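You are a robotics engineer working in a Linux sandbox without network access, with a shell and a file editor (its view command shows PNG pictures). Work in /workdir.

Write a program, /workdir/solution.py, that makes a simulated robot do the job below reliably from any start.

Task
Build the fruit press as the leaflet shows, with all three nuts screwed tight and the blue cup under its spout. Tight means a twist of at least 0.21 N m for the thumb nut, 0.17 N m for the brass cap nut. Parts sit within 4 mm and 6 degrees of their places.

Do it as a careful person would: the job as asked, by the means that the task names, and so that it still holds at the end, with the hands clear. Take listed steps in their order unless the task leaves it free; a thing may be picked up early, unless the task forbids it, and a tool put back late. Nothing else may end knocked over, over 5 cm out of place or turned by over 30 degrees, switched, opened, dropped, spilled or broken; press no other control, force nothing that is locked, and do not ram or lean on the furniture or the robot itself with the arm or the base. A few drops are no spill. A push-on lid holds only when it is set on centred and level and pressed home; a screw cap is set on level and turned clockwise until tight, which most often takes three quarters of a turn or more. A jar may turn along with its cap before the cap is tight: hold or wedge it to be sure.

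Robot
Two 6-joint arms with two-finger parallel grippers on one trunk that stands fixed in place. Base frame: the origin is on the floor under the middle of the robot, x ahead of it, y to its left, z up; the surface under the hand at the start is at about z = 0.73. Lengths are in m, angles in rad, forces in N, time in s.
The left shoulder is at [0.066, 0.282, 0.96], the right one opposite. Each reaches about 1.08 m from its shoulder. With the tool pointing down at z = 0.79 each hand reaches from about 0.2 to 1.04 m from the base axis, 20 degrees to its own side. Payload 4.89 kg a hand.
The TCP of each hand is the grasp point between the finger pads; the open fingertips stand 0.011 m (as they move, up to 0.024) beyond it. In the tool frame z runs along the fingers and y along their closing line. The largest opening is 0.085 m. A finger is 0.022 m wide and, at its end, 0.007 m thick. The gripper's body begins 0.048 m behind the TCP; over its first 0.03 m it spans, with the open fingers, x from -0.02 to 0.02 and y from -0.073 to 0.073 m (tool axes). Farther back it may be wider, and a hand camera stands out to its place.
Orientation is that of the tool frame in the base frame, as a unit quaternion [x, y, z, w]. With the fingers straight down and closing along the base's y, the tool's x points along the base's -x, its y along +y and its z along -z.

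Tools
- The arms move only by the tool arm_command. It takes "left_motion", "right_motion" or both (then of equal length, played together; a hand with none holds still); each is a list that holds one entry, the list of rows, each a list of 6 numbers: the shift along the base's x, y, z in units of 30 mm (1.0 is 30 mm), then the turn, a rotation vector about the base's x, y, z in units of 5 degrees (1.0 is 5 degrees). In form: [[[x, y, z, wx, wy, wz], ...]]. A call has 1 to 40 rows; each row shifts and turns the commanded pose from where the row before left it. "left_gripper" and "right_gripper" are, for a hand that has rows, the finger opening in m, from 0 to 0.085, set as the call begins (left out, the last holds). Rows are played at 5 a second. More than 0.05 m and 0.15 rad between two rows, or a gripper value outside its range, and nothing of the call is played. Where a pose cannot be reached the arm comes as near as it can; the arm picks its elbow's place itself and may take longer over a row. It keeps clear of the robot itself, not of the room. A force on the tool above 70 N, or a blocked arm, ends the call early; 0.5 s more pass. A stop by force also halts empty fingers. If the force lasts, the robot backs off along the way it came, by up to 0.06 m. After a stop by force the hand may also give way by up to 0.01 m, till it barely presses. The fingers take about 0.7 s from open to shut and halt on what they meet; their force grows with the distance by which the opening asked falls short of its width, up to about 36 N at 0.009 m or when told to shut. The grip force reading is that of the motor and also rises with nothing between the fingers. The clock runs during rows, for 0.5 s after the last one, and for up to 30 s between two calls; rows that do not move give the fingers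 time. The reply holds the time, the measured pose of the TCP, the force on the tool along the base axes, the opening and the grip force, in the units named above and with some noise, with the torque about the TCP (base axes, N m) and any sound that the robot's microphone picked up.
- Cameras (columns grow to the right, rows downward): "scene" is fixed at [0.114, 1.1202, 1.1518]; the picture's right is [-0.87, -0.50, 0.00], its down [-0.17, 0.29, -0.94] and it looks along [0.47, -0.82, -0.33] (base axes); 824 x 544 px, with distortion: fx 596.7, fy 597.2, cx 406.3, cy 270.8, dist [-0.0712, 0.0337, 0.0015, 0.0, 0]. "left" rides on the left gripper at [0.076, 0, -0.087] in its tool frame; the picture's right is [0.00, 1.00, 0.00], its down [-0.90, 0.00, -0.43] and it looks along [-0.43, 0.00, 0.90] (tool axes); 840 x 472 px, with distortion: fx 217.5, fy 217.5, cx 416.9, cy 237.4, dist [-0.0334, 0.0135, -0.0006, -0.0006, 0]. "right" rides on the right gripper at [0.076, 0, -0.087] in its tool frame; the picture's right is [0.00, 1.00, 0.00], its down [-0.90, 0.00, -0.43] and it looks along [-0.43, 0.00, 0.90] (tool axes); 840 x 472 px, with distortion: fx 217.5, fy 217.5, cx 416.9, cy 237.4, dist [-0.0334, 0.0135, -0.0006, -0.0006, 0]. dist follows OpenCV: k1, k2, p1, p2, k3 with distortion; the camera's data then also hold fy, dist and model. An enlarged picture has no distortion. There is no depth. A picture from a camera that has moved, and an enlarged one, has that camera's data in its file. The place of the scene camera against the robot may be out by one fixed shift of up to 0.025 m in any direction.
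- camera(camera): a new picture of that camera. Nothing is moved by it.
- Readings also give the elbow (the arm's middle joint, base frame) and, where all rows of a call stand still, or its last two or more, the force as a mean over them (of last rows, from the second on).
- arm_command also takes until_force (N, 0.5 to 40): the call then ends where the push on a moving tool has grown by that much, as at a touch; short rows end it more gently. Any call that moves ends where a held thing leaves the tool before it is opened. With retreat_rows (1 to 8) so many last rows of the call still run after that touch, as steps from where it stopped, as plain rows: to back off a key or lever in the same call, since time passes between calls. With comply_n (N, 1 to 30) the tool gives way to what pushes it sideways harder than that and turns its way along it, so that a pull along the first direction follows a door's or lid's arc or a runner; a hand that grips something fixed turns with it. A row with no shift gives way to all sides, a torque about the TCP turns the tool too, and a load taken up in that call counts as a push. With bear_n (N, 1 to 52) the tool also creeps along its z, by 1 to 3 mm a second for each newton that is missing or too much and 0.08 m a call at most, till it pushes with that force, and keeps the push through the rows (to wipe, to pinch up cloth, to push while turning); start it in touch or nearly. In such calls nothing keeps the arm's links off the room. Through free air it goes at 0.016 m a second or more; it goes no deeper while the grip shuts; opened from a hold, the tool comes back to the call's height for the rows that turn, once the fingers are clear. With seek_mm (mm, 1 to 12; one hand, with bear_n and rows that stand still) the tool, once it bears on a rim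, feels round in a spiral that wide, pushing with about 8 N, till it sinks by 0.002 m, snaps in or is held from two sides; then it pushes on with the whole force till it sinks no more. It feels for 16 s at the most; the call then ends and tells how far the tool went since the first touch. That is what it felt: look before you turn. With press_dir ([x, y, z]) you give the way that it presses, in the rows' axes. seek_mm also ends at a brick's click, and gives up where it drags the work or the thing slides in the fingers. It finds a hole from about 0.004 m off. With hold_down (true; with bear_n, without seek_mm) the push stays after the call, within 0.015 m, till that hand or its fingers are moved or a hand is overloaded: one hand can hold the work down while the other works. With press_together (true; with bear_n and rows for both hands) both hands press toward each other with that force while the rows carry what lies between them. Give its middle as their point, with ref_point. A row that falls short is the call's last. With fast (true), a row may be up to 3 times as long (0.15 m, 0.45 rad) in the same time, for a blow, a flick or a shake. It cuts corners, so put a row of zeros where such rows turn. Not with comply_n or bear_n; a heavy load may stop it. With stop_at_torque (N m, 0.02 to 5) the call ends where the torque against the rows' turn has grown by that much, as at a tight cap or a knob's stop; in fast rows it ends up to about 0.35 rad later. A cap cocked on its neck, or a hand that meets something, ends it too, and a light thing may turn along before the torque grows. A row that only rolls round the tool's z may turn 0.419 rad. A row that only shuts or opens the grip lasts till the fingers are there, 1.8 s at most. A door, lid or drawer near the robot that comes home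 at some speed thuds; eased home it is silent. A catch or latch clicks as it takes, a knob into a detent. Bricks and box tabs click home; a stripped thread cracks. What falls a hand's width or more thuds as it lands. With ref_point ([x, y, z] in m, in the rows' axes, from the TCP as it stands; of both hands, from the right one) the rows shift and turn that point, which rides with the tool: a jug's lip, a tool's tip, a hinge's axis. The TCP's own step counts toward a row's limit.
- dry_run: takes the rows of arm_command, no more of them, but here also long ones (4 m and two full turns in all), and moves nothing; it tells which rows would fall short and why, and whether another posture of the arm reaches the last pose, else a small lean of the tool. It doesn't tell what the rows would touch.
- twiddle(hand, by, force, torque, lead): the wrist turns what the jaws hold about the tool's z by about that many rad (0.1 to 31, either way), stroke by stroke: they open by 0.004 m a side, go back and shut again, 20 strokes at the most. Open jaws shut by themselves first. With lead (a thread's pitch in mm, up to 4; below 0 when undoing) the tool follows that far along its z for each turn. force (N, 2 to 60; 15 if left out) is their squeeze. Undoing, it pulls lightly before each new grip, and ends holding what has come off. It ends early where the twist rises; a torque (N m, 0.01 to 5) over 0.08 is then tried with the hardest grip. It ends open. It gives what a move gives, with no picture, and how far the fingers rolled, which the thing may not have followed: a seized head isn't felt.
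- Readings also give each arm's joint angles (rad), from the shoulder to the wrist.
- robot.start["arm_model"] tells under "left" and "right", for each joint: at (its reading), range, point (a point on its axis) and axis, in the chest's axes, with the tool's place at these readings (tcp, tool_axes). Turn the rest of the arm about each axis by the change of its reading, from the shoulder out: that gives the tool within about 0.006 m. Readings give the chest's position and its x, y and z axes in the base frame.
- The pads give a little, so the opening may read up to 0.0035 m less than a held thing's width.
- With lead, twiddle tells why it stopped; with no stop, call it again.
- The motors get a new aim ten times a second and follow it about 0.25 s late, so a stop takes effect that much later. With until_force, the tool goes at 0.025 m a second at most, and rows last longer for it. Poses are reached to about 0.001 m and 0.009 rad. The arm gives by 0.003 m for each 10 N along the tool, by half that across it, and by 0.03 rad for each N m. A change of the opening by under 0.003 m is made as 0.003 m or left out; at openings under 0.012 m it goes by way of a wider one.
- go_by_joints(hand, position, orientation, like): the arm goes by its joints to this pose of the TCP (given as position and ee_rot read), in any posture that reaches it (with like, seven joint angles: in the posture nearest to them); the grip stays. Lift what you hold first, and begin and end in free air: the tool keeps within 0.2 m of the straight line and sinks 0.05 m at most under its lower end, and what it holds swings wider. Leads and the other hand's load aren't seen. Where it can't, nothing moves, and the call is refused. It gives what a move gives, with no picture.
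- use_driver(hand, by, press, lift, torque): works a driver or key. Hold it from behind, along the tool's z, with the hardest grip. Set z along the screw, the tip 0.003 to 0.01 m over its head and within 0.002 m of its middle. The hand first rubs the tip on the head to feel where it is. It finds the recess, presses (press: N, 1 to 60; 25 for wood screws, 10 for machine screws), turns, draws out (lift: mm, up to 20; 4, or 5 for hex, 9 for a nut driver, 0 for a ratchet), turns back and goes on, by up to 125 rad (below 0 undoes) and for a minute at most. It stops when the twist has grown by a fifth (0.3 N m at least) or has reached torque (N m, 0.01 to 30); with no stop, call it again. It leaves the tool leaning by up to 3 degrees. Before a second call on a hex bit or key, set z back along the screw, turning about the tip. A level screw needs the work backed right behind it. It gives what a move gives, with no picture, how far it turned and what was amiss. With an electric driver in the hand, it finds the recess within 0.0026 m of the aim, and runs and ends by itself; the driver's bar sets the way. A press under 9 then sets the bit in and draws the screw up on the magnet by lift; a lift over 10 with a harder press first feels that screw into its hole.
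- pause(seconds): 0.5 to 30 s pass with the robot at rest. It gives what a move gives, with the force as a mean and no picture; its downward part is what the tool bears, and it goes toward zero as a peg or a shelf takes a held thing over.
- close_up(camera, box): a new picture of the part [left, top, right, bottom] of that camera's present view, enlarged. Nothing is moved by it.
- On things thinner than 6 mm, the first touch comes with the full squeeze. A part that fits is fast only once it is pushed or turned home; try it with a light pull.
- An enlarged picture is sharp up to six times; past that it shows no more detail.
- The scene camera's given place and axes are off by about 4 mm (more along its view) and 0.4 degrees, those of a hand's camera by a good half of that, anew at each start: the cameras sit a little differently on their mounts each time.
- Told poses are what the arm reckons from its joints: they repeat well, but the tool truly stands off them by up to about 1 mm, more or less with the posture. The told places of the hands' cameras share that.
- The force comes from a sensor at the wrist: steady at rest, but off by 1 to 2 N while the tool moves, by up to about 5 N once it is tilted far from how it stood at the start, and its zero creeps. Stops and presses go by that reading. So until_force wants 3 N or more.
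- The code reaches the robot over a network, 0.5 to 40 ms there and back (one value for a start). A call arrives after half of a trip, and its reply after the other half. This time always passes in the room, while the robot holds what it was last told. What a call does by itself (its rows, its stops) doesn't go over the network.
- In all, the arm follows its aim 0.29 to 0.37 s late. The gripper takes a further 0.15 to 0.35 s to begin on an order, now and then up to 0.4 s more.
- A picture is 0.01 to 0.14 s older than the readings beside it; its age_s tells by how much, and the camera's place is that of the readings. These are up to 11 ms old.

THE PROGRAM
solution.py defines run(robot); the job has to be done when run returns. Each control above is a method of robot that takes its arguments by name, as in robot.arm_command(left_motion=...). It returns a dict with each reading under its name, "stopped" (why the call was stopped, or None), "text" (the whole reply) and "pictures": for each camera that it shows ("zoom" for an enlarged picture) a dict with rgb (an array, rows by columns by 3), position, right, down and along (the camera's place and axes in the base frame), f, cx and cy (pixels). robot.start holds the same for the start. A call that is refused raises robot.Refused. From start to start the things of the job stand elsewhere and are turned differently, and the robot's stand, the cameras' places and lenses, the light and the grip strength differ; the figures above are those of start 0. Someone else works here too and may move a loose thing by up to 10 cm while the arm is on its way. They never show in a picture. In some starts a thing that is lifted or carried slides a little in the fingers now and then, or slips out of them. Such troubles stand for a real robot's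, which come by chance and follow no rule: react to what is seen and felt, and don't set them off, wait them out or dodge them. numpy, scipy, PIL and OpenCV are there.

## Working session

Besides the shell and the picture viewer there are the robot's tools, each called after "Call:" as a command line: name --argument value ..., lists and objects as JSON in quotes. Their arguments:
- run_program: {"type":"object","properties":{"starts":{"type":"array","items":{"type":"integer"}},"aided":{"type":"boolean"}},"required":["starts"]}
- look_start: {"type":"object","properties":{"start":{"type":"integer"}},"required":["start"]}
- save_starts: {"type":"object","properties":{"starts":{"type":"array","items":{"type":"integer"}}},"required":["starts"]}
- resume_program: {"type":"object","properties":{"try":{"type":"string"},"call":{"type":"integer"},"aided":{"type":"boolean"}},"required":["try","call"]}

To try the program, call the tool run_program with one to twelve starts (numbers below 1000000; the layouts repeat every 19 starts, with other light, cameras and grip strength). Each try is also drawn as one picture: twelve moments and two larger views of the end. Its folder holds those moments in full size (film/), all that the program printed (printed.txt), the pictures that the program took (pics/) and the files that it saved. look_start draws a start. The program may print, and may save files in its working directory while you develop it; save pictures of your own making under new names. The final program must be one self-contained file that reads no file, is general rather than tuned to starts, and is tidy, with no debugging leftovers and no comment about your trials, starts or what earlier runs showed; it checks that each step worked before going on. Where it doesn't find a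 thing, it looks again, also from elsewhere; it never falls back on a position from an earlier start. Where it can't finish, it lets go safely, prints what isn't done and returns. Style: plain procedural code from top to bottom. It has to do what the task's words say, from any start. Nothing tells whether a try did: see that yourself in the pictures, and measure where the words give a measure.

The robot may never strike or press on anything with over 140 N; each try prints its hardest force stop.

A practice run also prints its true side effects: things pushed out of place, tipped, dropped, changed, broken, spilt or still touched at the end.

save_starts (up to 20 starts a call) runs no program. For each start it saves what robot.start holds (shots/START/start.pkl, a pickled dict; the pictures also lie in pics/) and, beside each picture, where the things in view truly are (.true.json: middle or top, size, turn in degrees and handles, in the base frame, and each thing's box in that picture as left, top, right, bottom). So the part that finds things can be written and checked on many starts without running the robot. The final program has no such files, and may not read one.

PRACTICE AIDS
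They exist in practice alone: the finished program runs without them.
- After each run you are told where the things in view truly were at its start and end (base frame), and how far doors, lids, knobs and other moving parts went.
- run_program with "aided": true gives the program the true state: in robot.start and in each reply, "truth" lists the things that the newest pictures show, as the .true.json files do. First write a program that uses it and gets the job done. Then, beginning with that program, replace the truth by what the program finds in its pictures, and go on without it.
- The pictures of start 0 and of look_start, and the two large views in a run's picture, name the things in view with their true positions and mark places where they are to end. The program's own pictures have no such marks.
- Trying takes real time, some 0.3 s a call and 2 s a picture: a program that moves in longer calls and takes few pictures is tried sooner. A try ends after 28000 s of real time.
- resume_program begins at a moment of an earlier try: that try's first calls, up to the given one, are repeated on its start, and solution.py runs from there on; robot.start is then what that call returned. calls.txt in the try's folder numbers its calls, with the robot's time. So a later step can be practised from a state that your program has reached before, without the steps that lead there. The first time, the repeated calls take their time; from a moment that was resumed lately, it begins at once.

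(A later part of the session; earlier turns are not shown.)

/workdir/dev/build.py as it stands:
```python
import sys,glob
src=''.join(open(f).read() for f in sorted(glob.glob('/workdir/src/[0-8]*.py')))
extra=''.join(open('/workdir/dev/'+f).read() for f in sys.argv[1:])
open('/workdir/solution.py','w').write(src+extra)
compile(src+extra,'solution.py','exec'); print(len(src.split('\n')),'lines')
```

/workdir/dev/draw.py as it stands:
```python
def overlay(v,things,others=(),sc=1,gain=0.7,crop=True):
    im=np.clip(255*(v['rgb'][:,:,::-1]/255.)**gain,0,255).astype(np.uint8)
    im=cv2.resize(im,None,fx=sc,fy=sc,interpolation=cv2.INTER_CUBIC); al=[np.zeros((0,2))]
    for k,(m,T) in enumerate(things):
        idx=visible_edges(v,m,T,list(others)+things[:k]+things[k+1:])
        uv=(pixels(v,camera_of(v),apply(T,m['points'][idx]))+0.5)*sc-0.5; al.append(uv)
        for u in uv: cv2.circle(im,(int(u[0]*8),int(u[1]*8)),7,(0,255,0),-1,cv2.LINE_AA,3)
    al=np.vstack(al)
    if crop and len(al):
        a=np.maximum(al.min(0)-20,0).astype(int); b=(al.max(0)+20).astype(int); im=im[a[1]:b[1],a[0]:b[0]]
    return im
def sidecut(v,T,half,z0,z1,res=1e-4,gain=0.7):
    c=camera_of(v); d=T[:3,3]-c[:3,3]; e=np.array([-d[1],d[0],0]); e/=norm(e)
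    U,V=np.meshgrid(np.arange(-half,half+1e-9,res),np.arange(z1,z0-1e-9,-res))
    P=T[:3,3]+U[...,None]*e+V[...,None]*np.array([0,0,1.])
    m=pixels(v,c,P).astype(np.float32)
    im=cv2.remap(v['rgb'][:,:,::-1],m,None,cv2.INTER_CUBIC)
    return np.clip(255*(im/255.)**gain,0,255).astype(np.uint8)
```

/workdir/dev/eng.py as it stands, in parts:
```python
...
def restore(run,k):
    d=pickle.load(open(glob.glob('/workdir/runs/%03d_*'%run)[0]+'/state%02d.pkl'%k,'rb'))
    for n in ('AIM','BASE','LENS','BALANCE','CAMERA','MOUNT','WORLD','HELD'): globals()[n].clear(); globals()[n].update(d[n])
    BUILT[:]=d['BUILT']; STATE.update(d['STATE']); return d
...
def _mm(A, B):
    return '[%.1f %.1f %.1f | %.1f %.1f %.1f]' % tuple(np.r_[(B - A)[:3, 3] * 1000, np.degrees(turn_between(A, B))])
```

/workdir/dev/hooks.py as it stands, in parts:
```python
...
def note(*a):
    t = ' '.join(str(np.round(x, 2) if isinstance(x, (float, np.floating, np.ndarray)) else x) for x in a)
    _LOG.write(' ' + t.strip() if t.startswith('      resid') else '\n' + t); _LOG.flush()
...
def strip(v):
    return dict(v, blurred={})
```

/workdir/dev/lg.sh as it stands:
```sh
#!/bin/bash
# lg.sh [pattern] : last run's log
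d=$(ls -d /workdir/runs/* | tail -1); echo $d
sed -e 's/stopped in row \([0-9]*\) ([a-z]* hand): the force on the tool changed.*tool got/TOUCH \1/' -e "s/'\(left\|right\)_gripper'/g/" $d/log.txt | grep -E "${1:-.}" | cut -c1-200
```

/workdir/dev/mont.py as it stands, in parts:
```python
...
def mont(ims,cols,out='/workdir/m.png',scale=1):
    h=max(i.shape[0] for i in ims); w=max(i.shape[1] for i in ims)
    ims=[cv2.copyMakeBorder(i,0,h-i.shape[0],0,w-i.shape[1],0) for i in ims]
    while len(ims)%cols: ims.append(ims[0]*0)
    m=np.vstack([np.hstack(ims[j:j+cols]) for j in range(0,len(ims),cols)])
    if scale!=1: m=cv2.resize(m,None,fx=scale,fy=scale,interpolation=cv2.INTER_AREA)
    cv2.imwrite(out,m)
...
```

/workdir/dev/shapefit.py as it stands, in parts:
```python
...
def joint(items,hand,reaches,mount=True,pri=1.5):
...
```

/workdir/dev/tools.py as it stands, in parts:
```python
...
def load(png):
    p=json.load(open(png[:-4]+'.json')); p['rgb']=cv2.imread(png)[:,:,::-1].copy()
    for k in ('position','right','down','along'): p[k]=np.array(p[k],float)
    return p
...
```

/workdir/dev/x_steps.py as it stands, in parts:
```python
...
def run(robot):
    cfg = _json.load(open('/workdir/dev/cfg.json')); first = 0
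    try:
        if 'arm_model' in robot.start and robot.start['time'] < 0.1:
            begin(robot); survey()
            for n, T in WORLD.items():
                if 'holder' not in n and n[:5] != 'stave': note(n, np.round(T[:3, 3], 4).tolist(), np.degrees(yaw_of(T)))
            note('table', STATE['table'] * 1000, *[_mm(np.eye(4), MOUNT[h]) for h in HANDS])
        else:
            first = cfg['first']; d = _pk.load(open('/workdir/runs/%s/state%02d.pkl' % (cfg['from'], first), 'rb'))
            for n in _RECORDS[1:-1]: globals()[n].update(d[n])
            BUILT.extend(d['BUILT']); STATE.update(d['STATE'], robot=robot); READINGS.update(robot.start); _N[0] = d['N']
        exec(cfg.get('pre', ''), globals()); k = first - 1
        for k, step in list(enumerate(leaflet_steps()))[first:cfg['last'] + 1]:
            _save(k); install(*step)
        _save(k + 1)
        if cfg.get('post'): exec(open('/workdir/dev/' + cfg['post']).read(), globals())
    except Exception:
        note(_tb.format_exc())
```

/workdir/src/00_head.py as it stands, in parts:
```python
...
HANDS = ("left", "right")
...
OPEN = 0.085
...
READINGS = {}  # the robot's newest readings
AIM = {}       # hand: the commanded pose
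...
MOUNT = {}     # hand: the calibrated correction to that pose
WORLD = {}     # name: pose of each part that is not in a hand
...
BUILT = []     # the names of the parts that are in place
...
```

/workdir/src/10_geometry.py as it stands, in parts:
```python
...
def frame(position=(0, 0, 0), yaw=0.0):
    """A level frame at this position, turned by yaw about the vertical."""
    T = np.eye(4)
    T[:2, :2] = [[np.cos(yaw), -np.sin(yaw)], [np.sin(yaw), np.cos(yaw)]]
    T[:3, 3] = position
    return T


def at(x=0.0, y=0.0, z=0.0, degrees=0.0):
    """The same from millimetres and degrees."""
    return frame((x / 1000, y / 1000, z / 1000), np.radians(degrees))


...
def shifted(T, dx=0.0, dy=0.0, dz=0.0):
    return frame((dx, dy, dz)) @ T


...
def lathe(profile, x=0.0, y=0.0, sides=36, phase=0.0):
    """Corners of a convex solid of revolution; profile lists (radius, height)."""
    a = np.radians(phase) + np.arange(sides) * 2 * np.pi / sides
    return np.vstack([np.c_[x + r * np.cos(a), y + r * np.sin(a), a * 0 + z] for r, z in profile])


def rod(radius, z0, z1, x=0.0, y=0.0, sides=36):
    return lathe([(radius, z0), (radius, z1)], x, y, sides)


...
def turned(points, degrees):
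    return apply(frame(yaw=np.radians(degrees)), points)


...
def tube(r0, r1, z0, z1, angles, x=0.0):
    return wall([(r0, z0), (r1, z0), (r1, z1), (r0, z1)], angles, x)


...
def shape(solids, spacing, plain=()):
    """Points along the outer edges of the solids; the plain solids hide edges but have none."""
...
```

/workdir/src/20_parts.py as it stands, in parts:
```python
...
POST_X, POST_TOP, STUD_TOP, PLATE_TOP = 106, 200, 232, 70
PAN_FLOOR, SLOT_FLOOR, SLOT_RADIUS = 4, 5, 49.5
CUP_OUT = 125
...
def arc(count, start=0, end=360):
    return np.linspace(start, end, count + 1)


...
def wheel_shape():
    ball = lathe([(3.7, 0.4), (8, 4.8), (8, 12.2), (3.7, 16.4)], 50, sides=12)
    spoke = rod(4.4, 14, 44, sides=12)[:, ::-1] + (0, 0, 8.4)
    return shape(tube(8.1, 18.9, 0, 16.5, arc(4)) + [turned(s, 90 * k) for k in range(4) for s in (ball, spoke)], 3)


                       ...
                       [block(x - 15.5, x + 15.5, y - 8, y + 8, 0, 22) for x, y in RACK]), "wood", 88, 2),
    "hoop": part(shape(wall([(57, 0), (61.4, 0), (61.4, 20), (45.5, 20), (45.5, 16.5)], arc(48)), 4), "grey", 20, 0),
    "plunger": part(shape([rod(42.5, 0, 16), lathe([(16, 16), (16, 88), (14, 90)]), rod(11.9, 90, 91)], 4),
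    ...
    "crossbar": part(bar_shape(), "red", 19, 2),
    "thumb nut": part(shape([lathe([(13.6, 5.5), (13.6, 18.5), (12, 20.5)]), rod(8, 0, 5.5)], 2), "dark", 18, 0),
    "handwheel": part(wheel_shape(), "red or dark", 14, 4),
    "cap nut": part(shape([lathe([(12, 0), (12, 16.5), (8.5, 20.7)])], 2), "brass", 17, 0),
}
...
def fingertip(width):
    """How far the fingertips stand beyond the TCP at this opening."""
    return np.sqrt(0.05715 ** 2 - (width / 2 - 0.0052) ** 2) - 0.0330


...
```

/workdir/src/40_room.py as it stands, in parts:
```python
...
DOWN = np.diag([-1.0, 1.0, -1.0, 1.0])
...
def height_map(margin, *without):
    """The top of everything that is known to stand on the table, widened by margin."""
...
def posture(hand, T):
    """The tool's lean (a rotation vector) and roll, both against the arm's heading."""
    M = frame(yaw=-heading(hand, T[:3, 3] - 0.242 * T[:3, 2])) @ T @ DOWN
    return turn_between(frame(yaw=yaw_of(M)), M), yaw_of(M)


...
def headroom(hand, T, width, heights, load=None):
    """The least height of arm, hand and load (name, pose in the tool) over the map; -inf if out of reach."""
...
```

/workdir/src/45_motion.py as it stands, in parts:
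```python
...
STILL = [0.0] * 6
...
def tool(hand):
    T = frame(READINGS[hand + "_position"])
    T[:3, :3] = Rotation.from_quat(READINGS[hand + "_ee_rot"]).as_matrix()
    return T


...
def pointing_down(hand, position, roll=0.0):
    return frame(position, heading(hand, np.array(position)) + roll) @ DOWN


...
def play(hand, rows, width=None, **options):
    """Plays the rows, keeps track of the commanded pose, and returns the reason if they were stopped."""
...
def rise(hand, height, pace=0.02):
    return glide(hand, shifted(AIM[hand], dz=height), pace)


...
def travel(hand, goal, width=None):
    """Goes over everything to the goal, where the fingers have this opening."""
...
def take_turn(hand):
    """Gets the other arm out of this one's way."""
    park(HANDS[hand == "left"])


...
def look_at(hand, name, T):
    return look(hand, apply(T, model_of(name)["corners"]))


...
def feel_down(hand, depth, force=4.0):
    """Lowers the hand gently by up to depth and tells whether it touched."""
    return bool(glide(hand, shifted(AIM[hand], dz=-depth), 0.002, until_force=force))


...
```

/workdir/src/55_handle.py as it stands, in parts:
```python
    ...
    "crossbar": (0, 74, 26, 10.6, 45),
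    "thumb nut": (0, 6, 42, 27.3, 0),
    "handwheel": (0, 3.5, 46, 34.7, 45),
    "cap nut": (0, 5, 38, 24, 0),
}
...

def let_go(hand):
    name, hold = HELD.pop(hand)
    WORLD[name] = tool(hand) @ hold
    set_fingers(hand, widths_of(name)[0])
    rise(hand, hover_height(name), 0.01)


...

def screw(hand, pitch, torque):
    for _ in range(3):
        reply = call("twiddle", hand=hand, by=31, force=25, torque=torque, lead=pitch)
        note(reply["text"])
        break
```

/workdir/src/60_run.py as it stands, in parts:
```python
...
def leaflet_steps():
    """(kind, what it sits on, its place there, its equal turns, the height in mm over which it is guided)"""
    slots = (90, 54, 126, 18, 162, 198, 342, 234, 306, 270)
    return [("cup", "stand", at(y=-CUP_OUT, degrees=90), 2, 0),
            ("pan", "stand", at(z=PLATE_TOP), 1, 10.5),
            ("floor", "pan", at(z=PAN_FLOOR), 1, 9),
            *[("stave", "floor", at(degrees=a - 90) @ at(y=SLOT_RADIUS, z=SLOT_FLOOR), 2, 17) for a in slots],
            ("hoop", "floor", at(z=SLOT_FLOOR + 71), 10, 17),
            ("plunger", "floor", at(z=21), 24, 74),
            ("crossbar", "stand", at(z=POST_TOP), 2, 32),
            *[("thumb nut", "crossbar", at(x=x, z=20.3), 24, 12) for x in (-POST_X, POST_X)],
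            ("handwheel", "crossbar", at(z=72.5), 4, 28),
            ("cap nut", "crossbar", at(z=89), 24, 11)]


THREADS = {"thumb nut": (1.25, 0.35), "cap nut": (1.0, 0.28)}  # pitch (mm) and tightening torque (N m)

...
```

View /workdir/m.png

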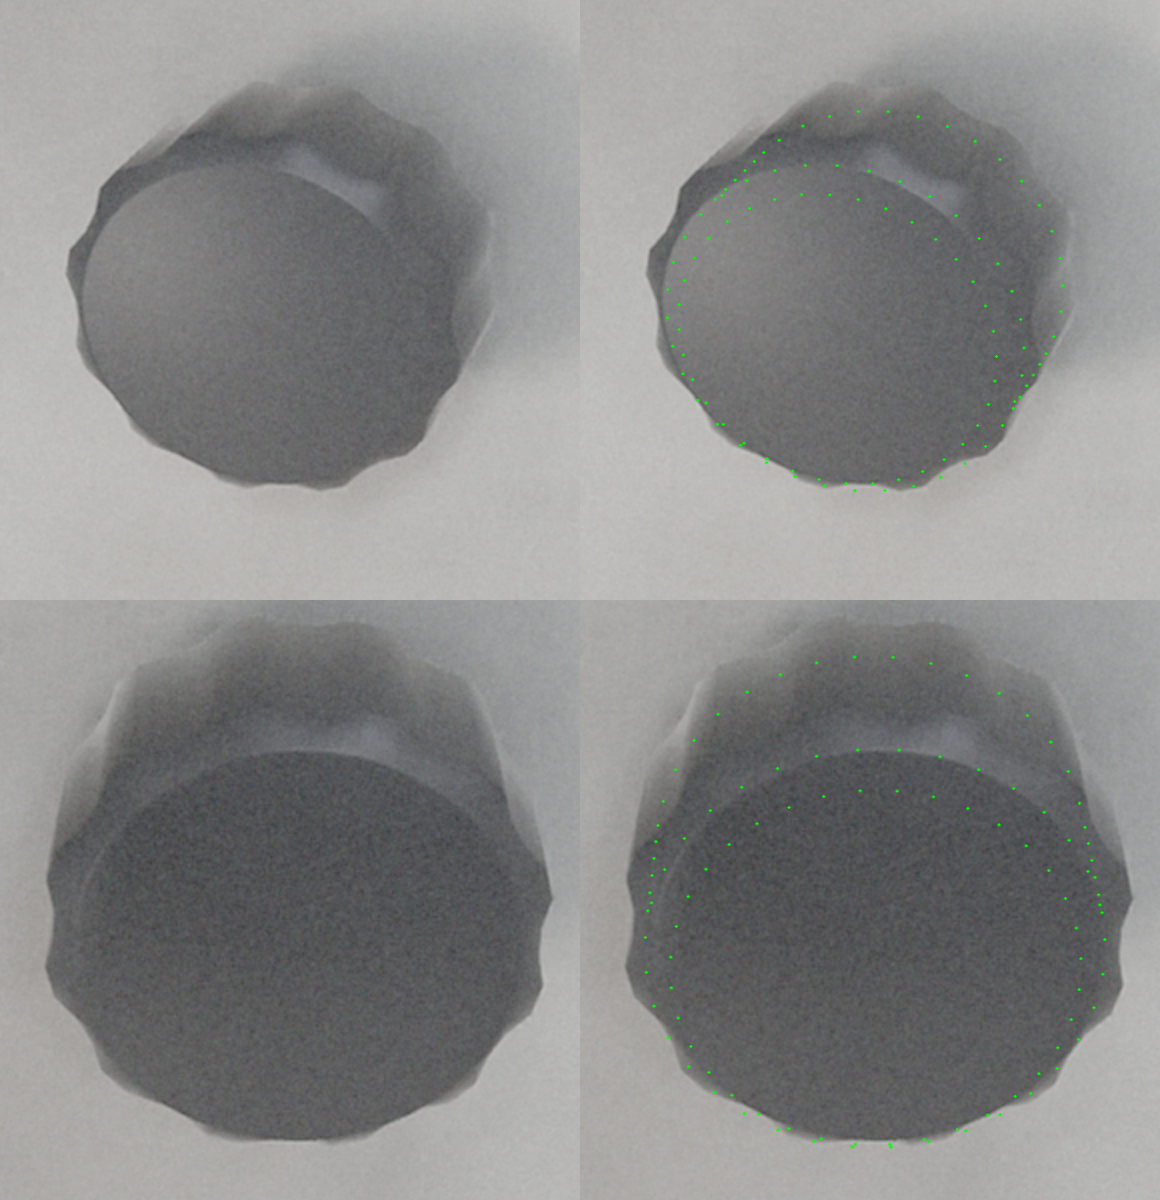

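```bash
cd /workdir && cat dev/shapefit.py; cat > dev/p_small.py <<'E'
h='left'; D={}
def tipz(): return (tool(h)[2,3]-fingertip(0)-WORLD['floor'][2,3])*1000
C=WORLD['floor']
for a in (90,170,270,10):
    P=WORLD['stand']@at(degrees=a)@at(54,0,70+4+110+1000*fingertip(0),90)@DOWN
    if abs(posture(h,P)[1])>1.6: P=P@frame(yaw=np.pi)
    if a in (170,10):
        P=WORLD['stand']@at(degrees=a)@at(54,0,70+4+110+1000*fingertip(0),180)@DOWN
    if headroom(h,shifted(P,dz=-0.016),0,height_map(0.003,'hoop',*[b for b in BUILT if 'stave' in b]))<0: note('skip',a); continue
    travel(h,P,0); feel_down(h,0.02,4); note('HOOP top',a,tipz()); play(h,[STILL]*5,bear_n=12); note('HOOP pressed',a,tipz()); rise(h,0.02)
take_turn('right'); h='right'
for name in ('thumb nut 0','cap nut','handwheel'):
    D[name]=[]; T=WORLD[name]; hm=height_map(0.015)
    for roll in (-2.4,-1.2,0,1.2,2.4):
        for y,z in ((0.0,0.05),(0.11,0.035),(-0.11,0.035),(0.11,0.07),(-0.11,0.07)):
            if y==0 and roll!=0: continue
            P=pointing_down(h,T[:3,3]+(0,0,z+0.02),roll)@frame((-0.03*(y!=0),y,0))
            if headroom(h,P,0.06,hm)>0.01:
                travel(h,P,0.06); D[name].append(strip(look_at(h,name,T)))
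                for t in READINGS.get('truth',[]) if len(D[name])==1 else []:
                    if 'nut' in t['name'] or 'handle' in t['name'] or 'hoop' in t['name']: note('TRUTH',t['name'],t.get('size'),t.get('centre'))
                if y!=0: break
_pk.dump(D,open('D.pkl','wb'))
E
echo '{"first":14,"last":13,"from":"020_start17","post":"p_small.py"}' > dev/cfg.json; python dev/build.py hooks.py x_steps.py
```

```text
from eng import *
def pshape(fn,par,spacing):
    sol,plain=fn(par); m=shape(sol,spacing,plain)
    # barycentric record
    C=[np.asarray(s,float)/1000 for s in sol]; V=np.vstack(C); own=np.concatenate([[k]*len(c) for k,c in enumerate(C)])
    rec=[]
    for p,t,n1,n2 in zip(m['points'],m['tangents'],m['n1'],m['n2']):
        d=V-p; s=d@t; on=np.flatnonzero(norm(d-s[:,None]*t,axis=1)<1e-7); best=None
        for a in on[s[on]<0]:
            for b in on[s[on]>0]:
                if own[a]==own[b] and (best is None or s[b]-s[a]<best[3]): best=(a,b,-s[a]/(s[b]-s[a]),s[b]-s[a])
        rec.append(best[:3])
    m['rec']=np.array(rec); return m
def ppoints(fn,par,m):
    V=np.vstack(fn(par)[0])/1000; r=m['rec']; a=r[:,0].astype(int); b=r[:,1].astype(int)
    return V[a]+(V[b]-V[a])*r[:,2:3]
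def joint(items,hand,reaches,mount=True,pri=1.5):
    # items: dict(fn,par,free,T,views,spacing,yaw)
    for reach in reaches:
        names=[];prior=[]
        for k,it in enumerate(items):
            it['o']=len(names); names+=[(k,n) for n in ['x','y','yaw']+it['free']]; prior+=[5e-3,5e-3,0.05 if it.get('yaw',1) else 1e-6]+[pri]*len(it['free'])
        n=len(names); prior=np.array(prior+([2e-3]*3+[4e-3]*3 if mount else [1e-7]*6)); blocks=[]
        for it in items:
            m=it['m']=pshape(it['fn'],it['par'],it['spacing']); T=it['T']
            dP=[(ppoints(it['fn'],{**it['par'],f:it['par'][f]+0.01},m)) for f in it['free']]
            for v in it['views']:
                cam=camera_of(v); idx=visible_edges(v,m,T,[])
                if len(idx)<6: continue
                P=m['points'][idx]; uv,nr,step,_,off,w=measure_edges(v,apply(T,P),m['tangents'][idx]@T[:3,:3].T,reach)
                J=np.zeros((len(P),n+6)); g=lambda c,W,Q:((pixels(v,c,apply(W,Q))-uv)*nr).sum(1)
                for j,i in enumerate((0,1,5)): J[:,it['o']+j]=g(cam,T@NUDGES[i],P)/1e-5
                for j,Q in enumerate(dP): J[:,it['o']+3+j]=g(cam,T,Q[idx])/0.01
                if v['hand']==hand:
                  for i in range(6): J[:,n+i]=g(cam@NUDGES[i],T,P)/1e-5
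                blocks.append((J,off,w,np.full(len(P),5*step if step>0.6 else 2.0)))
        dx=solve_edges(*map(np.concatenate,zip(*blocks)),prior,np.zeros(n+6))
        MOUNT[hand]=MOUNT[hand]@twist(dx[n:])
        for it in items:
            o=it['o']; it['T']=it['T']@twist([dx[o],dx[o+1],0,0,0,dx[o+2]])
            for j,f in enumerate(it['free']): it['par'][f]+=dx[o+3+j]
    print('mount',np.round(MOUNT[hand][:3,3]*1000,2),np.round(turn_between(np.eye(4),MOUNT[hand])*1000,2))
    for it in items:
        it['m']=pshape(it['fn'],it['par'],it['spacing'])
        print(it['fn'].__name__,np.round(it['T'][:3,3],4),round(np.degrees(yaw_of(it['T'])),2),{k:round(float(x),2) for k,x in it['par'].items() if k in it['free']},[round(float(score([v],it['m'],it['T'])),2) for v in it['views']])
1169 lines
```

Call:
resume_program --try "020_start17" --call 300 --aided true

```text
start 17: the program ran to its end; ended at 620 s after 53 calls; force stops 0; side effects: none; picture: runs/021_start17/film.png
truly, at the start (base frame, m): fruit press stand middle [0.53, 0.25, 0.846], turned -92.0 degrees; tasting cup middle [0.406, 0.487, 0.762], turned -6.0 degrees; juice pan middle [0.606, 0.657, 0.746], turned -86.0 degrees; basket floor middle [0.435, 0.663, 0.745], turned -86.0 degrees; wooden stave middle [0.42, 0.047, 0.779], turned -90.0 degrees; wooden stave middle [0.42, -0.009, 0.779], turned -90.0 degrees; wooden stave middle [0.42, -0.065, 0.779], turned -90.0 degrees; wooden stave middle [0.42, -0.121, 0.779], turned -90.0 degrees; wooden stave middle [0.42, -0.177, 0.779], turned -90.0 degrees; wooden stave middle [0.49, 0.047, 0.779], turned -90.0 degrees; wooden stave middle [0.49, -0.009, 0.779], turned -90.0 degrees; wooden stave middle [0.49,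 -0.065, 0.779], turned -90.0 degrees; wooden stave middle [0.49, -0.121, 0.779], turned -90.0 degrees; wooden stave middle [0.49, -0.177, 0.779], turned -90.0 degrees; basket hoop middle [0.521, 0.494, 0.745], turned -86.0 degrees; press plunger middle [0.664, 0.498, 0.78], turned -86.0 degrees
truly, at the end (base frame, m): fruit press stand middle [0.53, 0.25, 0.846], turned -92.0 degrees; tasting cup middle [0.405, 0.253, 0.757], turned -38.0 degrees; juice pan middle [0.51, 0.251, 0.811], turned -91.0 degrees; basket floor middle [0.531, 0.25, 0.814], turned -54.0 degrees; wooden stave middle [0.582, 0.25, 0.853], turned -90.0 degrees; wooden stave middle [0.572, 0.22, 0.853], turned 55.0 degrees; wooden stave middle [0.547, 0.202, 0.853], turned 17.0 degrees; wooden stave middle [0.516, 0.202, 0.853], turned -18.0 degrees; wooden stave middle [0.491, 0.22, 0.853], turned -55.0 degrees; wooden stave middle [0.572, 0.279, 0.853], turned 125.0 degrees; wooden stave middle [0.547, 0.297, 0.853], turned -18.0 degrees; wooden stave middle [0.517, 0.297, 0.853], turned 18.0 degrees; wooden stave middle [0.491, 0.279, 0.853], turned 53.0 degrees; wooden stave middle [0.481, 0.251, 0.853], turned -90.0 degrees; basket hoop middle [0.531, 0.247, 0.891], turned -170.0 degrees; press plunger middle [0.664, 0.498, 0.78], turned -86.0 degrees
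```

```bash
cd /workdir && dev/lg.sh '^[^ ]|rror|line' | sed 's/resid.*//'
```

```text
/workdir/runs/021_start17
STEP 14 after call 300 real 296
HOOP top 90 100.16
HOOP pressed 90 96.86
    #306 519s arm l n=13 {'until_force': 4} [0.5417, 0.3033, 0.9248] F [0.2, -0.9, 1.4] w 0.0 24.0 stopped in row 10 (left hand): the force on the tool changed by as much as was asked; the commanded p
HOOP top 170 96.86
HOOP pressed 170 96.56
HOOP top 270 97.06
HOOP pressed 270 96.86
    #314 539s arm l n=13 {'until_force': 4} [0.5389, 0.1962, 0.925] F [-0.1, -0.7, 1.3] w 0.0 23.1 stopped in row 10 (left hand): the force on the tool changed by as much as was asked; the commanded p
HOOP top 10 97.06
HOOP pressed 10 96.86
TRUTH basket hoop [0.123, 0.123, 0.02] [0.531, 0.247, 0.891]
TRUTH basket hoop [0.123, 0.123, 0.02] [0.531, 0.247, 0.891]
TRUTH basket hoop [0.123, 0.123, 0.02] [0.531, 0.247, 0.891]
```

```bash
cd /workdir && cat > /tmp/a.py <<'E'
exec(open('/workdir/dev/eng.py').read())
restore(21,14); D=pickle.load(open('/workdir/runs/021_start17/D.pkl','rb')); ims=[]
for name in D:
    T=WORLD[name]; print(name,len(D[name]))
    for v in D[name][:4]:
        half=0.022 if 'nut' in name else 0.066
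        im=sidecut(v,T,half,-half*0.9,half*1.5,res=half/220,gain=0.5); ims.append(im)
mont(ims,4)
E
python /tmp/a.py
```

```text
thumb nut 0 6
cap nut 6
handwheel 5
```

View /workdir/m.png

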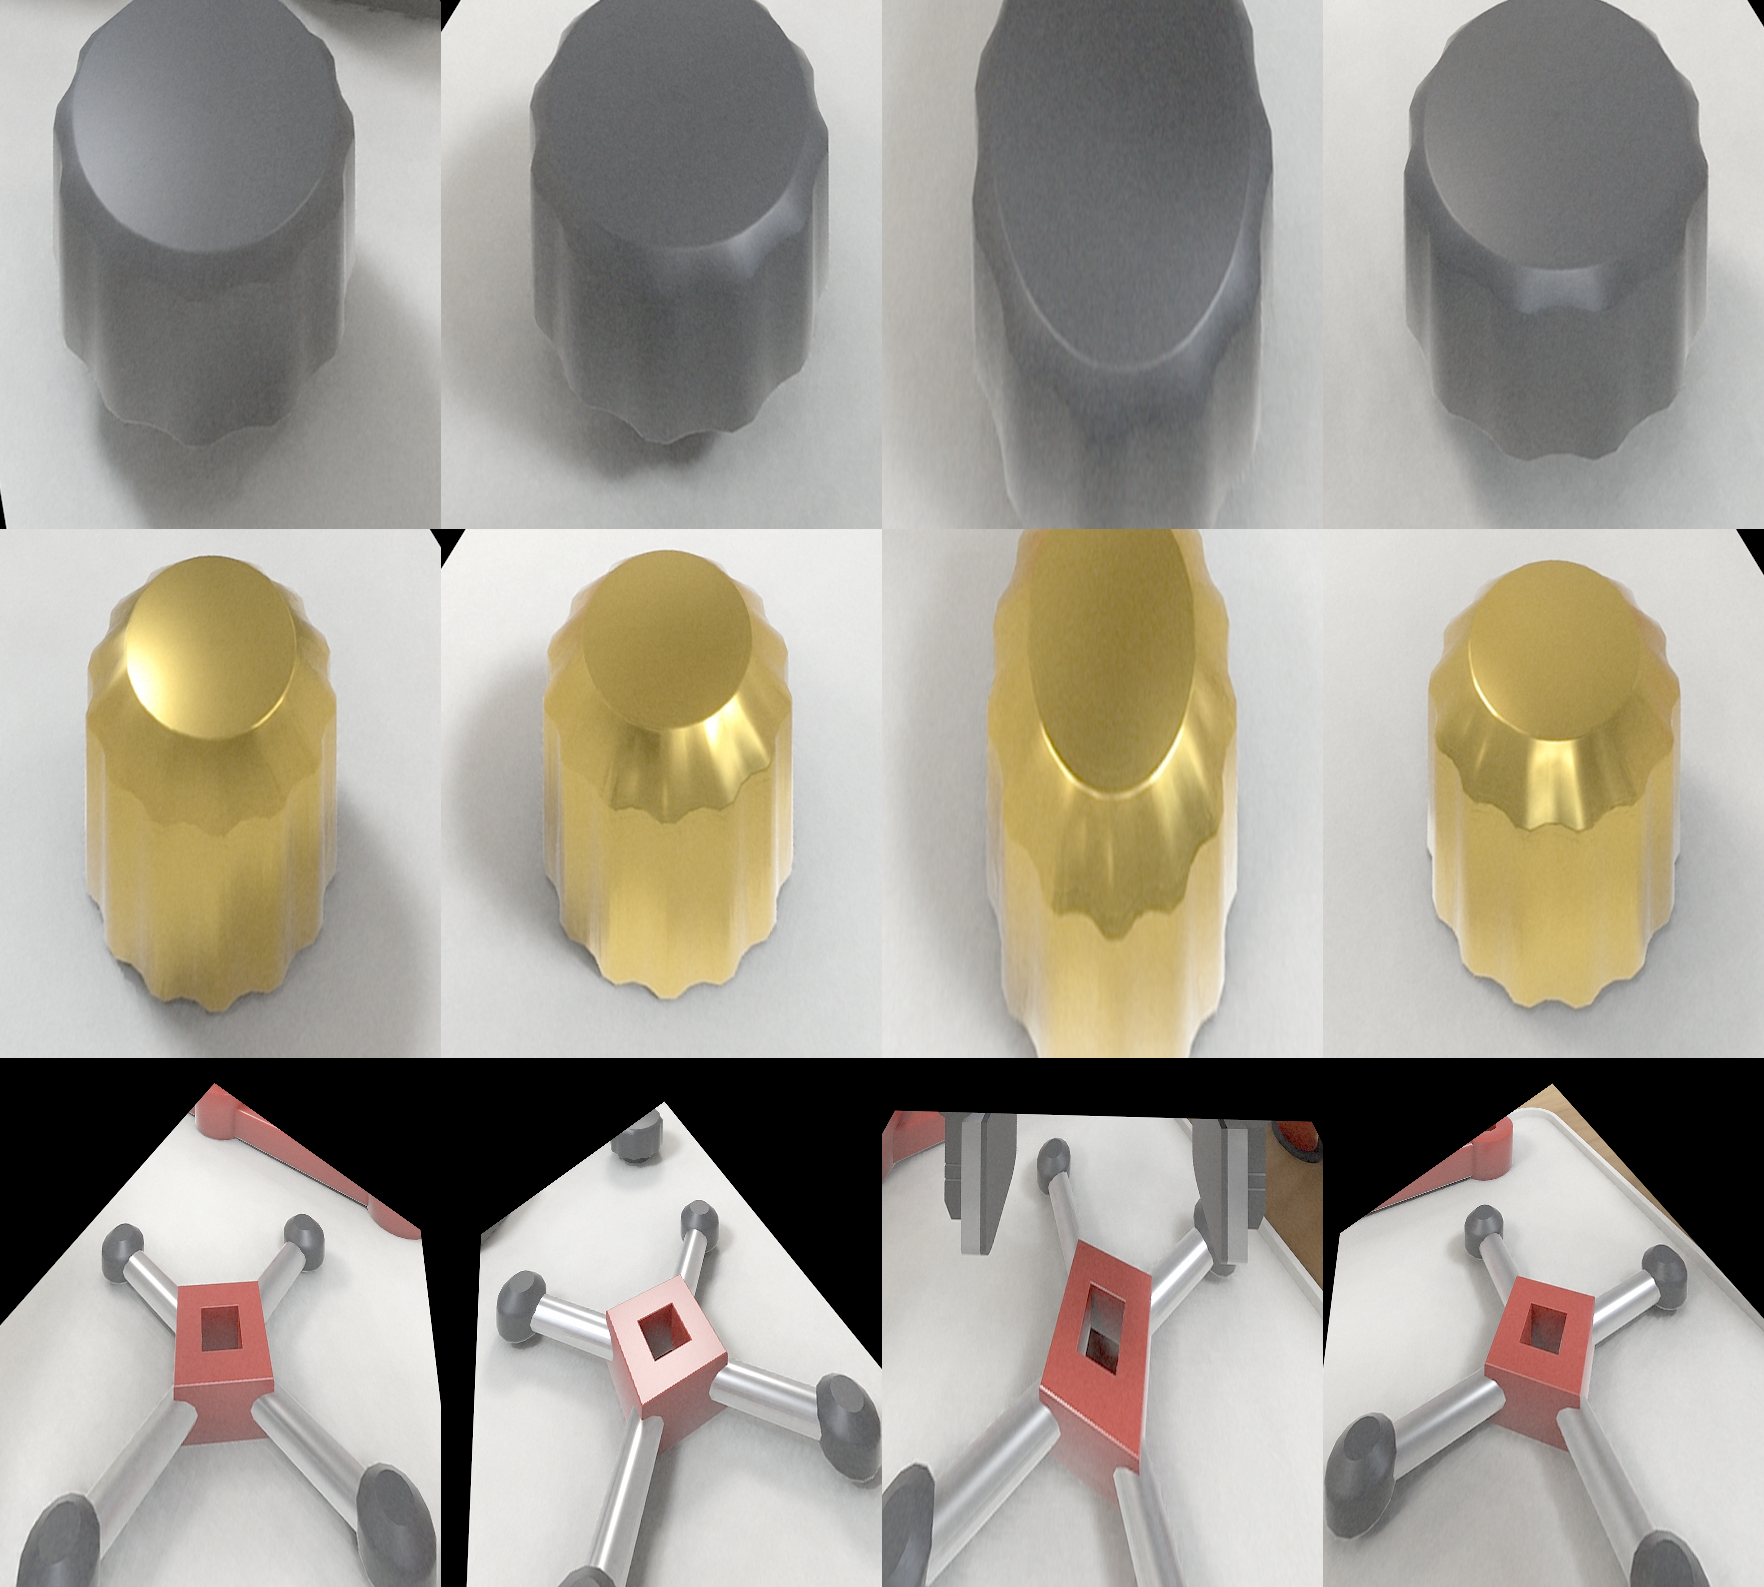

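```bash
cd /workdir && cat > dev/fit4.py <<'E'
import sys; sys.path.insert(0,'/workdir/dev')
from shapefit import *
import eng
restore(21,14); D=pickle.load(open('/workdir/runs/021_start17/D.pkl','rb'))
def thumb(p): return [lathe([(p['r'],p['z0']),(p['r'],p['z1']),(p['rt'],p['zt'])]),rod(p['rb'],0,p['z0']-0.1)],[]
def cap(p): return [lathe([(p['r'],0),(p['r'],p['z1']),(p['rt'],p['zt'])])],[]
def wheel(p):
    ball=lathe([(p['b0'],p['zb']-p['bh']),(p['b1'],p['zb']-p['bm']),(p['b1'],p['zb']+p['bm']),(p['b0'],p['zb']+p['bh'])],p['R'],sides=12)
    spoke=rod(p['rs'],14,44,sides=12)[:,::-1]+(0,0,p['zb'])
    return tube(p['ri'],p['ro'],0,p['h'],arc(4))+[turned(s,90*k) for k in range(4) for s in (ball,spoke)],[]
its=[dict(fn=thumb,par=dict(r=14.6,z0=5,z1=19,rt=13,zt=21,rb=8),free=['r','z0','z1','rt','zt'],T=WORLD['thumb nut 0'],views=D['thumb nut 0'],spacing=2,yaw=0),
dict(fn=cap,par=dict(r=12,z1=16.5,rt=8.5,zt=21),free=['r','z1','rt','zt'],T=WORLD['cap nut'],views=D['cap nut'],spacing=2,yaw=0),
dict(fn=wheel,par=dict(b0=3.7,b1=8,zb=8.4,bh=8,bm=3.7,R=50,rs=4.4,ri=8.1,ro=18.9,h=16.5),free=['b0','b1','zb','bh','bm','R','rs','ri','ro','h'],T=WORLD['handwheel'],views=D['handwheel'],spacing=3)]
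print(_mm(np.eye(4),MOUNT['right'])) if 0 else None
joint(its,'right',(0.006,0.005,0.004,0.003,0.003,0.003,0.002,0.002))
ims=[]
for it in its:
    for v in it['views'][1:4]:
        im=overlay(v,[(it['m'],it['T'])],sc=2 if it['fn']!=wheel else 1,gain=0.5); k=430/max(im.shape[:2]); ims.append(cv2.resize(im,None,fx=k,fy=k))
mont(ims,3)
E
python dev/fit4.py
```

```text
mount [ 1.03  1.59 -5.23] [-2.81 -1.69 -1.92]
thumb [ 0.5319 -0.1628  0.7352] 0.0 {'r': 14.71, 'z0': 6.43, 'z1': 19.07, 'rt': 13.15, 'zt': 21.14} [0.5, 0.5, 0.49, 0.52, 0.52, 0.48]
cap [ 0.5989 -0.1249  0.7352] -0.0 {'r': 12.22, 'z1': 16.15, 'rt': 8.57, 'zt': 20.31} [0.64, 0.67, 0.6, 0.59, 0.67, 0.69]
wheel [0.584  0.02   0.7352] -0.03 {'b0': 4.1, 'b1': 7.98, 'zb': 7.84, 'bh': 8.23, 'bm': 3.58, 'R': 50.08, 'rs': 4.46, 'ri': 8.24, 'ro': 18.81, 'h': 15.93} [0.76, 0.75, 0.71, 0.72, 0.77]
```

View /workdir/m.png

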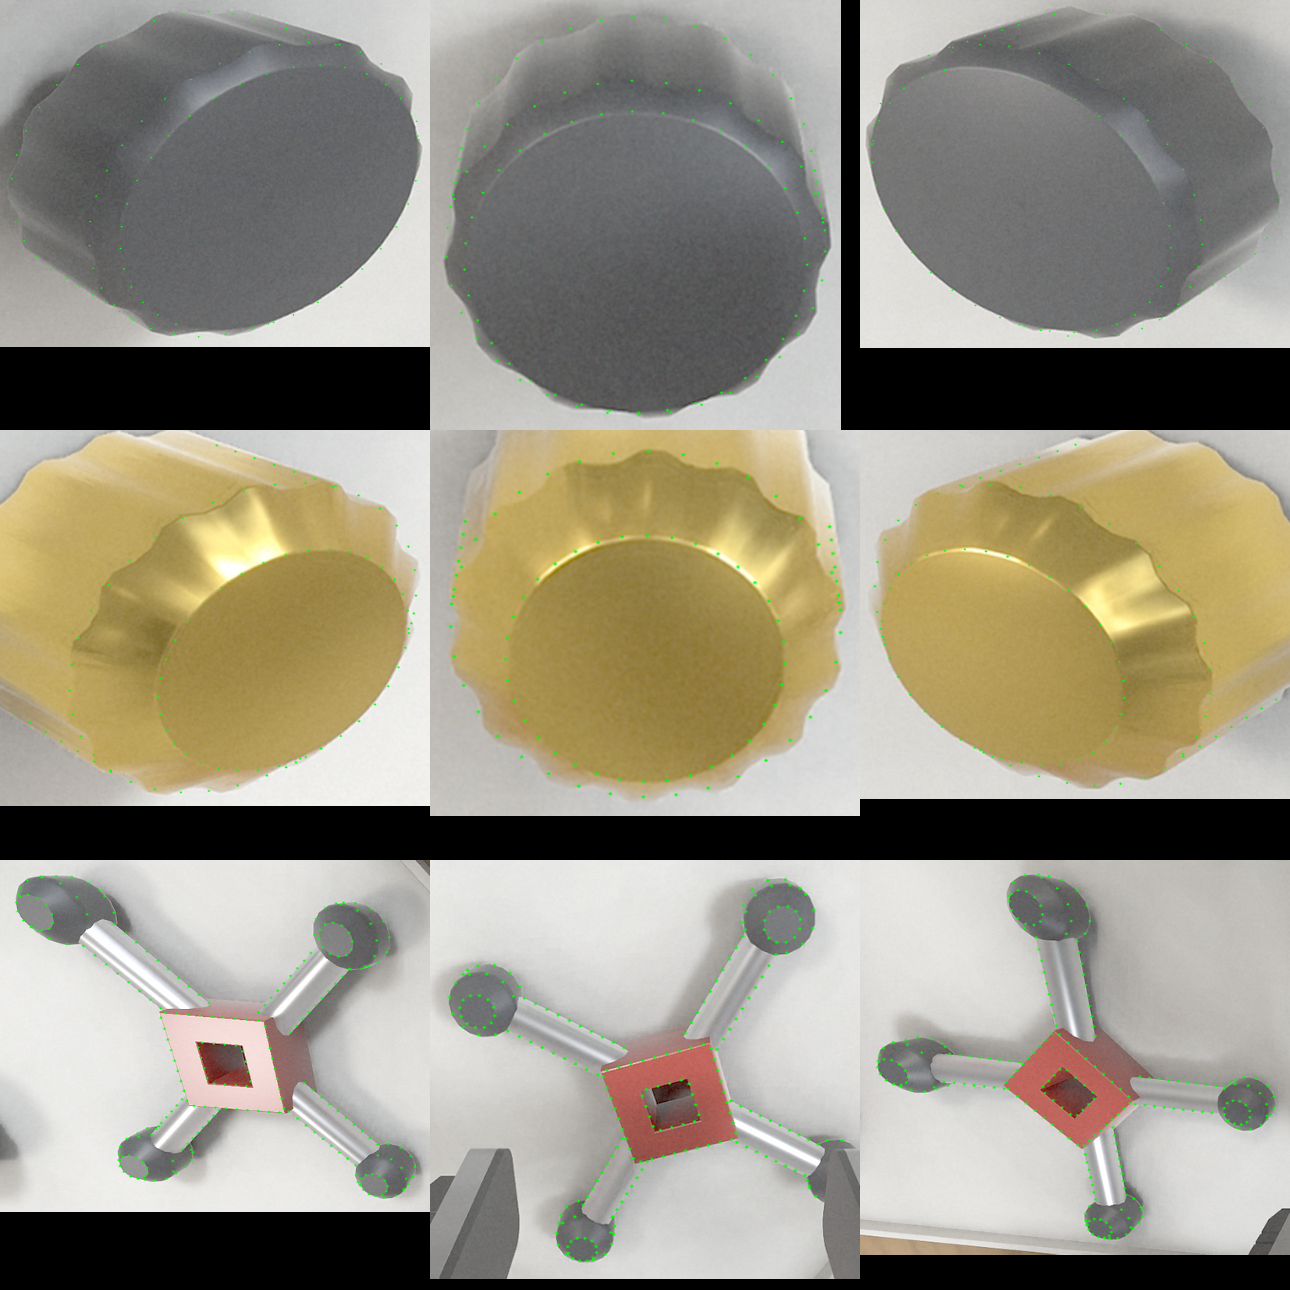

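```bash
cd /workdir && python - <<'E'
p='src/20_parts.py'; s=open(p).read()
s=s.replace("lathe([(13.6, 5.5), (13.6, 18.5), (12, 20.5)]), rod(8, 0, 5.5)","lathe([(14.7, 6.3), (14.7, 19), (13.1, 21)]), rod(8, 0, 6.3)")
s=s.replace("lathe([(12, 0), (12, 16.5), (8.5, 20.7)])","lathe([(12.2, 0), (12.2, 16.1), (8.55, 20.3)])")
s=s.replace("lathe([(3.7, 0.4), (8, 4.8), (8, 12.2), (3.7, 16.4)], 50","lathe([(4.1, 0), (8, 4.4), (8, 11.6), (4.1, 16)], 50").replace("(0, 0, 8.4)","(0, 0, 8)").replace("tube(8.1, 18.9, 0, 16.5,","tube(8.25, 18.8, 0, 16,")
s=s.replace("(45.5, 20), (45.5, 16.5)]","(45.5, 20), (45.5, 16)]")
open(p,'w').write(s)
p='src/55_handle.py'; s=open(p).read()
s=s.replace('"thumb nut": (0, 6, 42, 27.3, 0)','"thumb nut": (0, 6, 44, 29.8, 0)').replace('"cap nut": (0, 5, 38, 24, 0)','"cap nut": (0, 4, 39, 24.8, 0)')
s=s.replace('''def screw(''','''def press_hoop(hand):
    """Presses the hoop home with both open fingers, one way and then crosswise; tells how high it still stands."""
    top = WORLD["floor"] @ at(z=HOOP_SEAT + 20)
    for force in (12, 22):
        gaps = []
        for roll in (-0.8, 0.8):
            travel(hand, pointing_down(hand, top[:3, 3] + (0, 0, fingertip(OPEN) + 0.012), roll), OPEN)
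            feel_down(hand, 0.024, force)
            gaps.append(tool(hand)[2, 3] - fingertip(OPEN) - top[2, 3])
        note("  pressed", np.multiply(gaps, 1000))
        if max(gaps) < 0.0015:
            break
    rise(hand, 0.03)
    return max(gaps)


def screw(''')
open(p,'w').write(s)
p='src/20_parts.py'; s=open(p).read()
s=s.replace("PAN_FLOOR, SLOT_FLOOR, SLOT_RADIUS = 4, 5, 49.5","PAN_FLOOR, SLOT_FLOOR, SLOT_RADIUS, HOOP_SEAT = 4, 5, 49.5, 77")
open(p,'w').write(s)
p='src/60_run.py'; s=open(p).read()
s=s.replace("at(z=SLOT_FLOOR + 71)","at(z=HOOP_SEAT)").replace("    let_go(hand)\n","    let_go(hand)\n    if kind == \"hoop\":\n        press_hoop(hand)\n").replace("(1.25, 0.35)","(1.25, 0.30)").replace("(1.0, 0.28)","(1.0, 0.25)")
open(p,'w').write(s)
p='dev/x_steps.py'; s=open(p).read()
s=s.replace("_N[0] = d['N']\n","_N[0] = d['N']\n            for h in HANDS:\n                if norm((AIM[h] - tool(h))[:3, 3]) > 0.0015: AIM[h] = tool(h)\n")
open(p,'w').write(s)
E
echo '{"first":13,"last":21,"from":"020_start17"}' > dev/cfg.json; python dev/build.py hooks.py x_steps.py
```

```text
1187 lines
```

Call:
resume_program --try "020_start17" --call 281

```text
start 17: the program ran to its end; ended at 536 s after 33 calls; force stops 0; side effects: none; picture: runs/022_start17/film.png
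truly, at the start (base frame, m): fruit press stand middle [0.53, 0.25, 0.846], turned -92.0 degrees; tasting cup middle [0.406, 0.487, 0.762], turned -6.0 degrees; juice pan middle [0.606, 0.657, 0.746], turned -86.0 degrees; basket floor middle [0.435, 0.663, 0.745], turned -86.0 degrees; wooden stave middle [0.42, 0.047, 0.779], turned -90.0 degrees; wooden stave middle [0.42, -0.009, 0.779], turned -90.0 degrees; wooden stave middle [0.42, -0.065, 0.779], turned -90.0 degrees; wooden stave middle [0.42, -0.121, 0.779], turned -90.0 degrees; wooden stave middle [0.42, -0.177, 0.779], turned -90.0 degrees; wooden stave middle [0.49, 0.047, 0.779], turned -90.0 degrees; wooden stave middle [0.49, -0.009, 0.779], turned -90.0 degrees; wooden stave middle [0.49, -0.065, 0.779], turned -90.0 degrees; wooden stave middle [0.49, -0.121, 0.779], turned -90.0 degrees; wooden stave middle [0.49, -0.177, 0.779], turned -90.0 degrees; basket hoop middle [0.521, 0.494, 0.745], turned -86.0 degrees; press plunger middle [0.664, 0.498, 0.78], turned -86.0 degrees
truly, at the end (base frame, m): fruit press stand middle [0.53, 0.25, 0.846], turned -92.0 degrees; tasting cup middle [0.405, 0.253, 0.757], turned -38.0 degrees; juice pan middle [0.51, 0.251, 0.811], turned -91.0 degrees; basket floor middle [0.531, 0.25, 0.814], turned -54.0 degrees; wooden stave middle [0.58, 0.251, 0.853], turned -90.0 degrees; wooden stave middle [0.571, 0.221, 0.853], turned 54.0 degrees; wooden stave middle [0.546, 0.206, 0.853], turned 18.0 degrees; wooden stave middle [0.515, 0.203, 0.853], turned -18.0 degrees; wooden stave middle [0.491, 0.221, 0.853], turned -54.0 degrees; wooden stave middle [0.57, 0.279, 0.853], turned 126.0 degrees; wooden stave middle [0.547, 0.296, 0.853], turned -18.0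 degrees; wooden stave middle [0.517, 0.295, 0.853], turned 18.0 degrees; wooden stave middle [0.491, 0.28, 0.853], turned 54.0 degrees; wooden stave middle [0.482, 0.251, 0.853], turned -90.0 degrees; basket hoop middle [0.528, 0.247, 0.891], turned -169.0 degrees; press plunger middle [0.663, 0.497, 0.78], turned -87.0 degrees
```

```bash
cd /workdir && dev/lg.sh '^[^ ]|^  [^ ]|twi|rror' | grep -v '^  above\|^left\|^right\|^chest' | sed 's/resid.*//'; grep twi runs/022*/log.txt | cut -c1-900
```

```text
/workdir/runs/022_start17
STEP 13 after call 281 real 251
== hoop left call 281 rolls -0.05 -0.94
  free fit hoop [-0.2 -0.1 -0.1 | 0.1 -0.0 -0.0] z 4.9
  level fit [-0.2 -0.2 -0.1 | 0.0 0.0 -0.0] z 4.87 0.6
  at grip [0.4 0.5 0.2 | 0.2 0.6 -0.5]
  hold [-0.4 -0.2 0.6 | -0.9 -0.2 -0.0] 0.71 [-0.4 -0.2 0.6 | -0.9 -0.2 0.0] 0.71 rel [  0.66 -53.16  33.53]
  support floor [0.1 0.2 0.0 | 0.0 0.0 0.0] 0.57
  down [0.2 0.2 1.0 | 0.0 0.2 -0.3]
  pressed [-0.22  0.88]
  check [-3.5 -3.7 0.6 | 0.2 -0.1 0.0] 0.76
STEP 14 after call 306 real 335
== plunger left call 306 rolls -0.09 0.07
  free fit plunger [0.2 0.4 -0.3 | 0.0 0.1 -0.0] z 4.73
  level fit [0.3 0.4 -0.2 | 0.0 0.0 -0.0] z 4.76 0.58
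  at grip [0.1 -0.1 -0.1 | -0.4 0.2 -0.2]
Traceback (most recent call last):
  File "solution.py", line 1238, in run
  File "solution.py", line 1168, in install
  File "solution.py", line 1047, in pick
<run_path>.Setback: the plunger did not stay in the fingers
```

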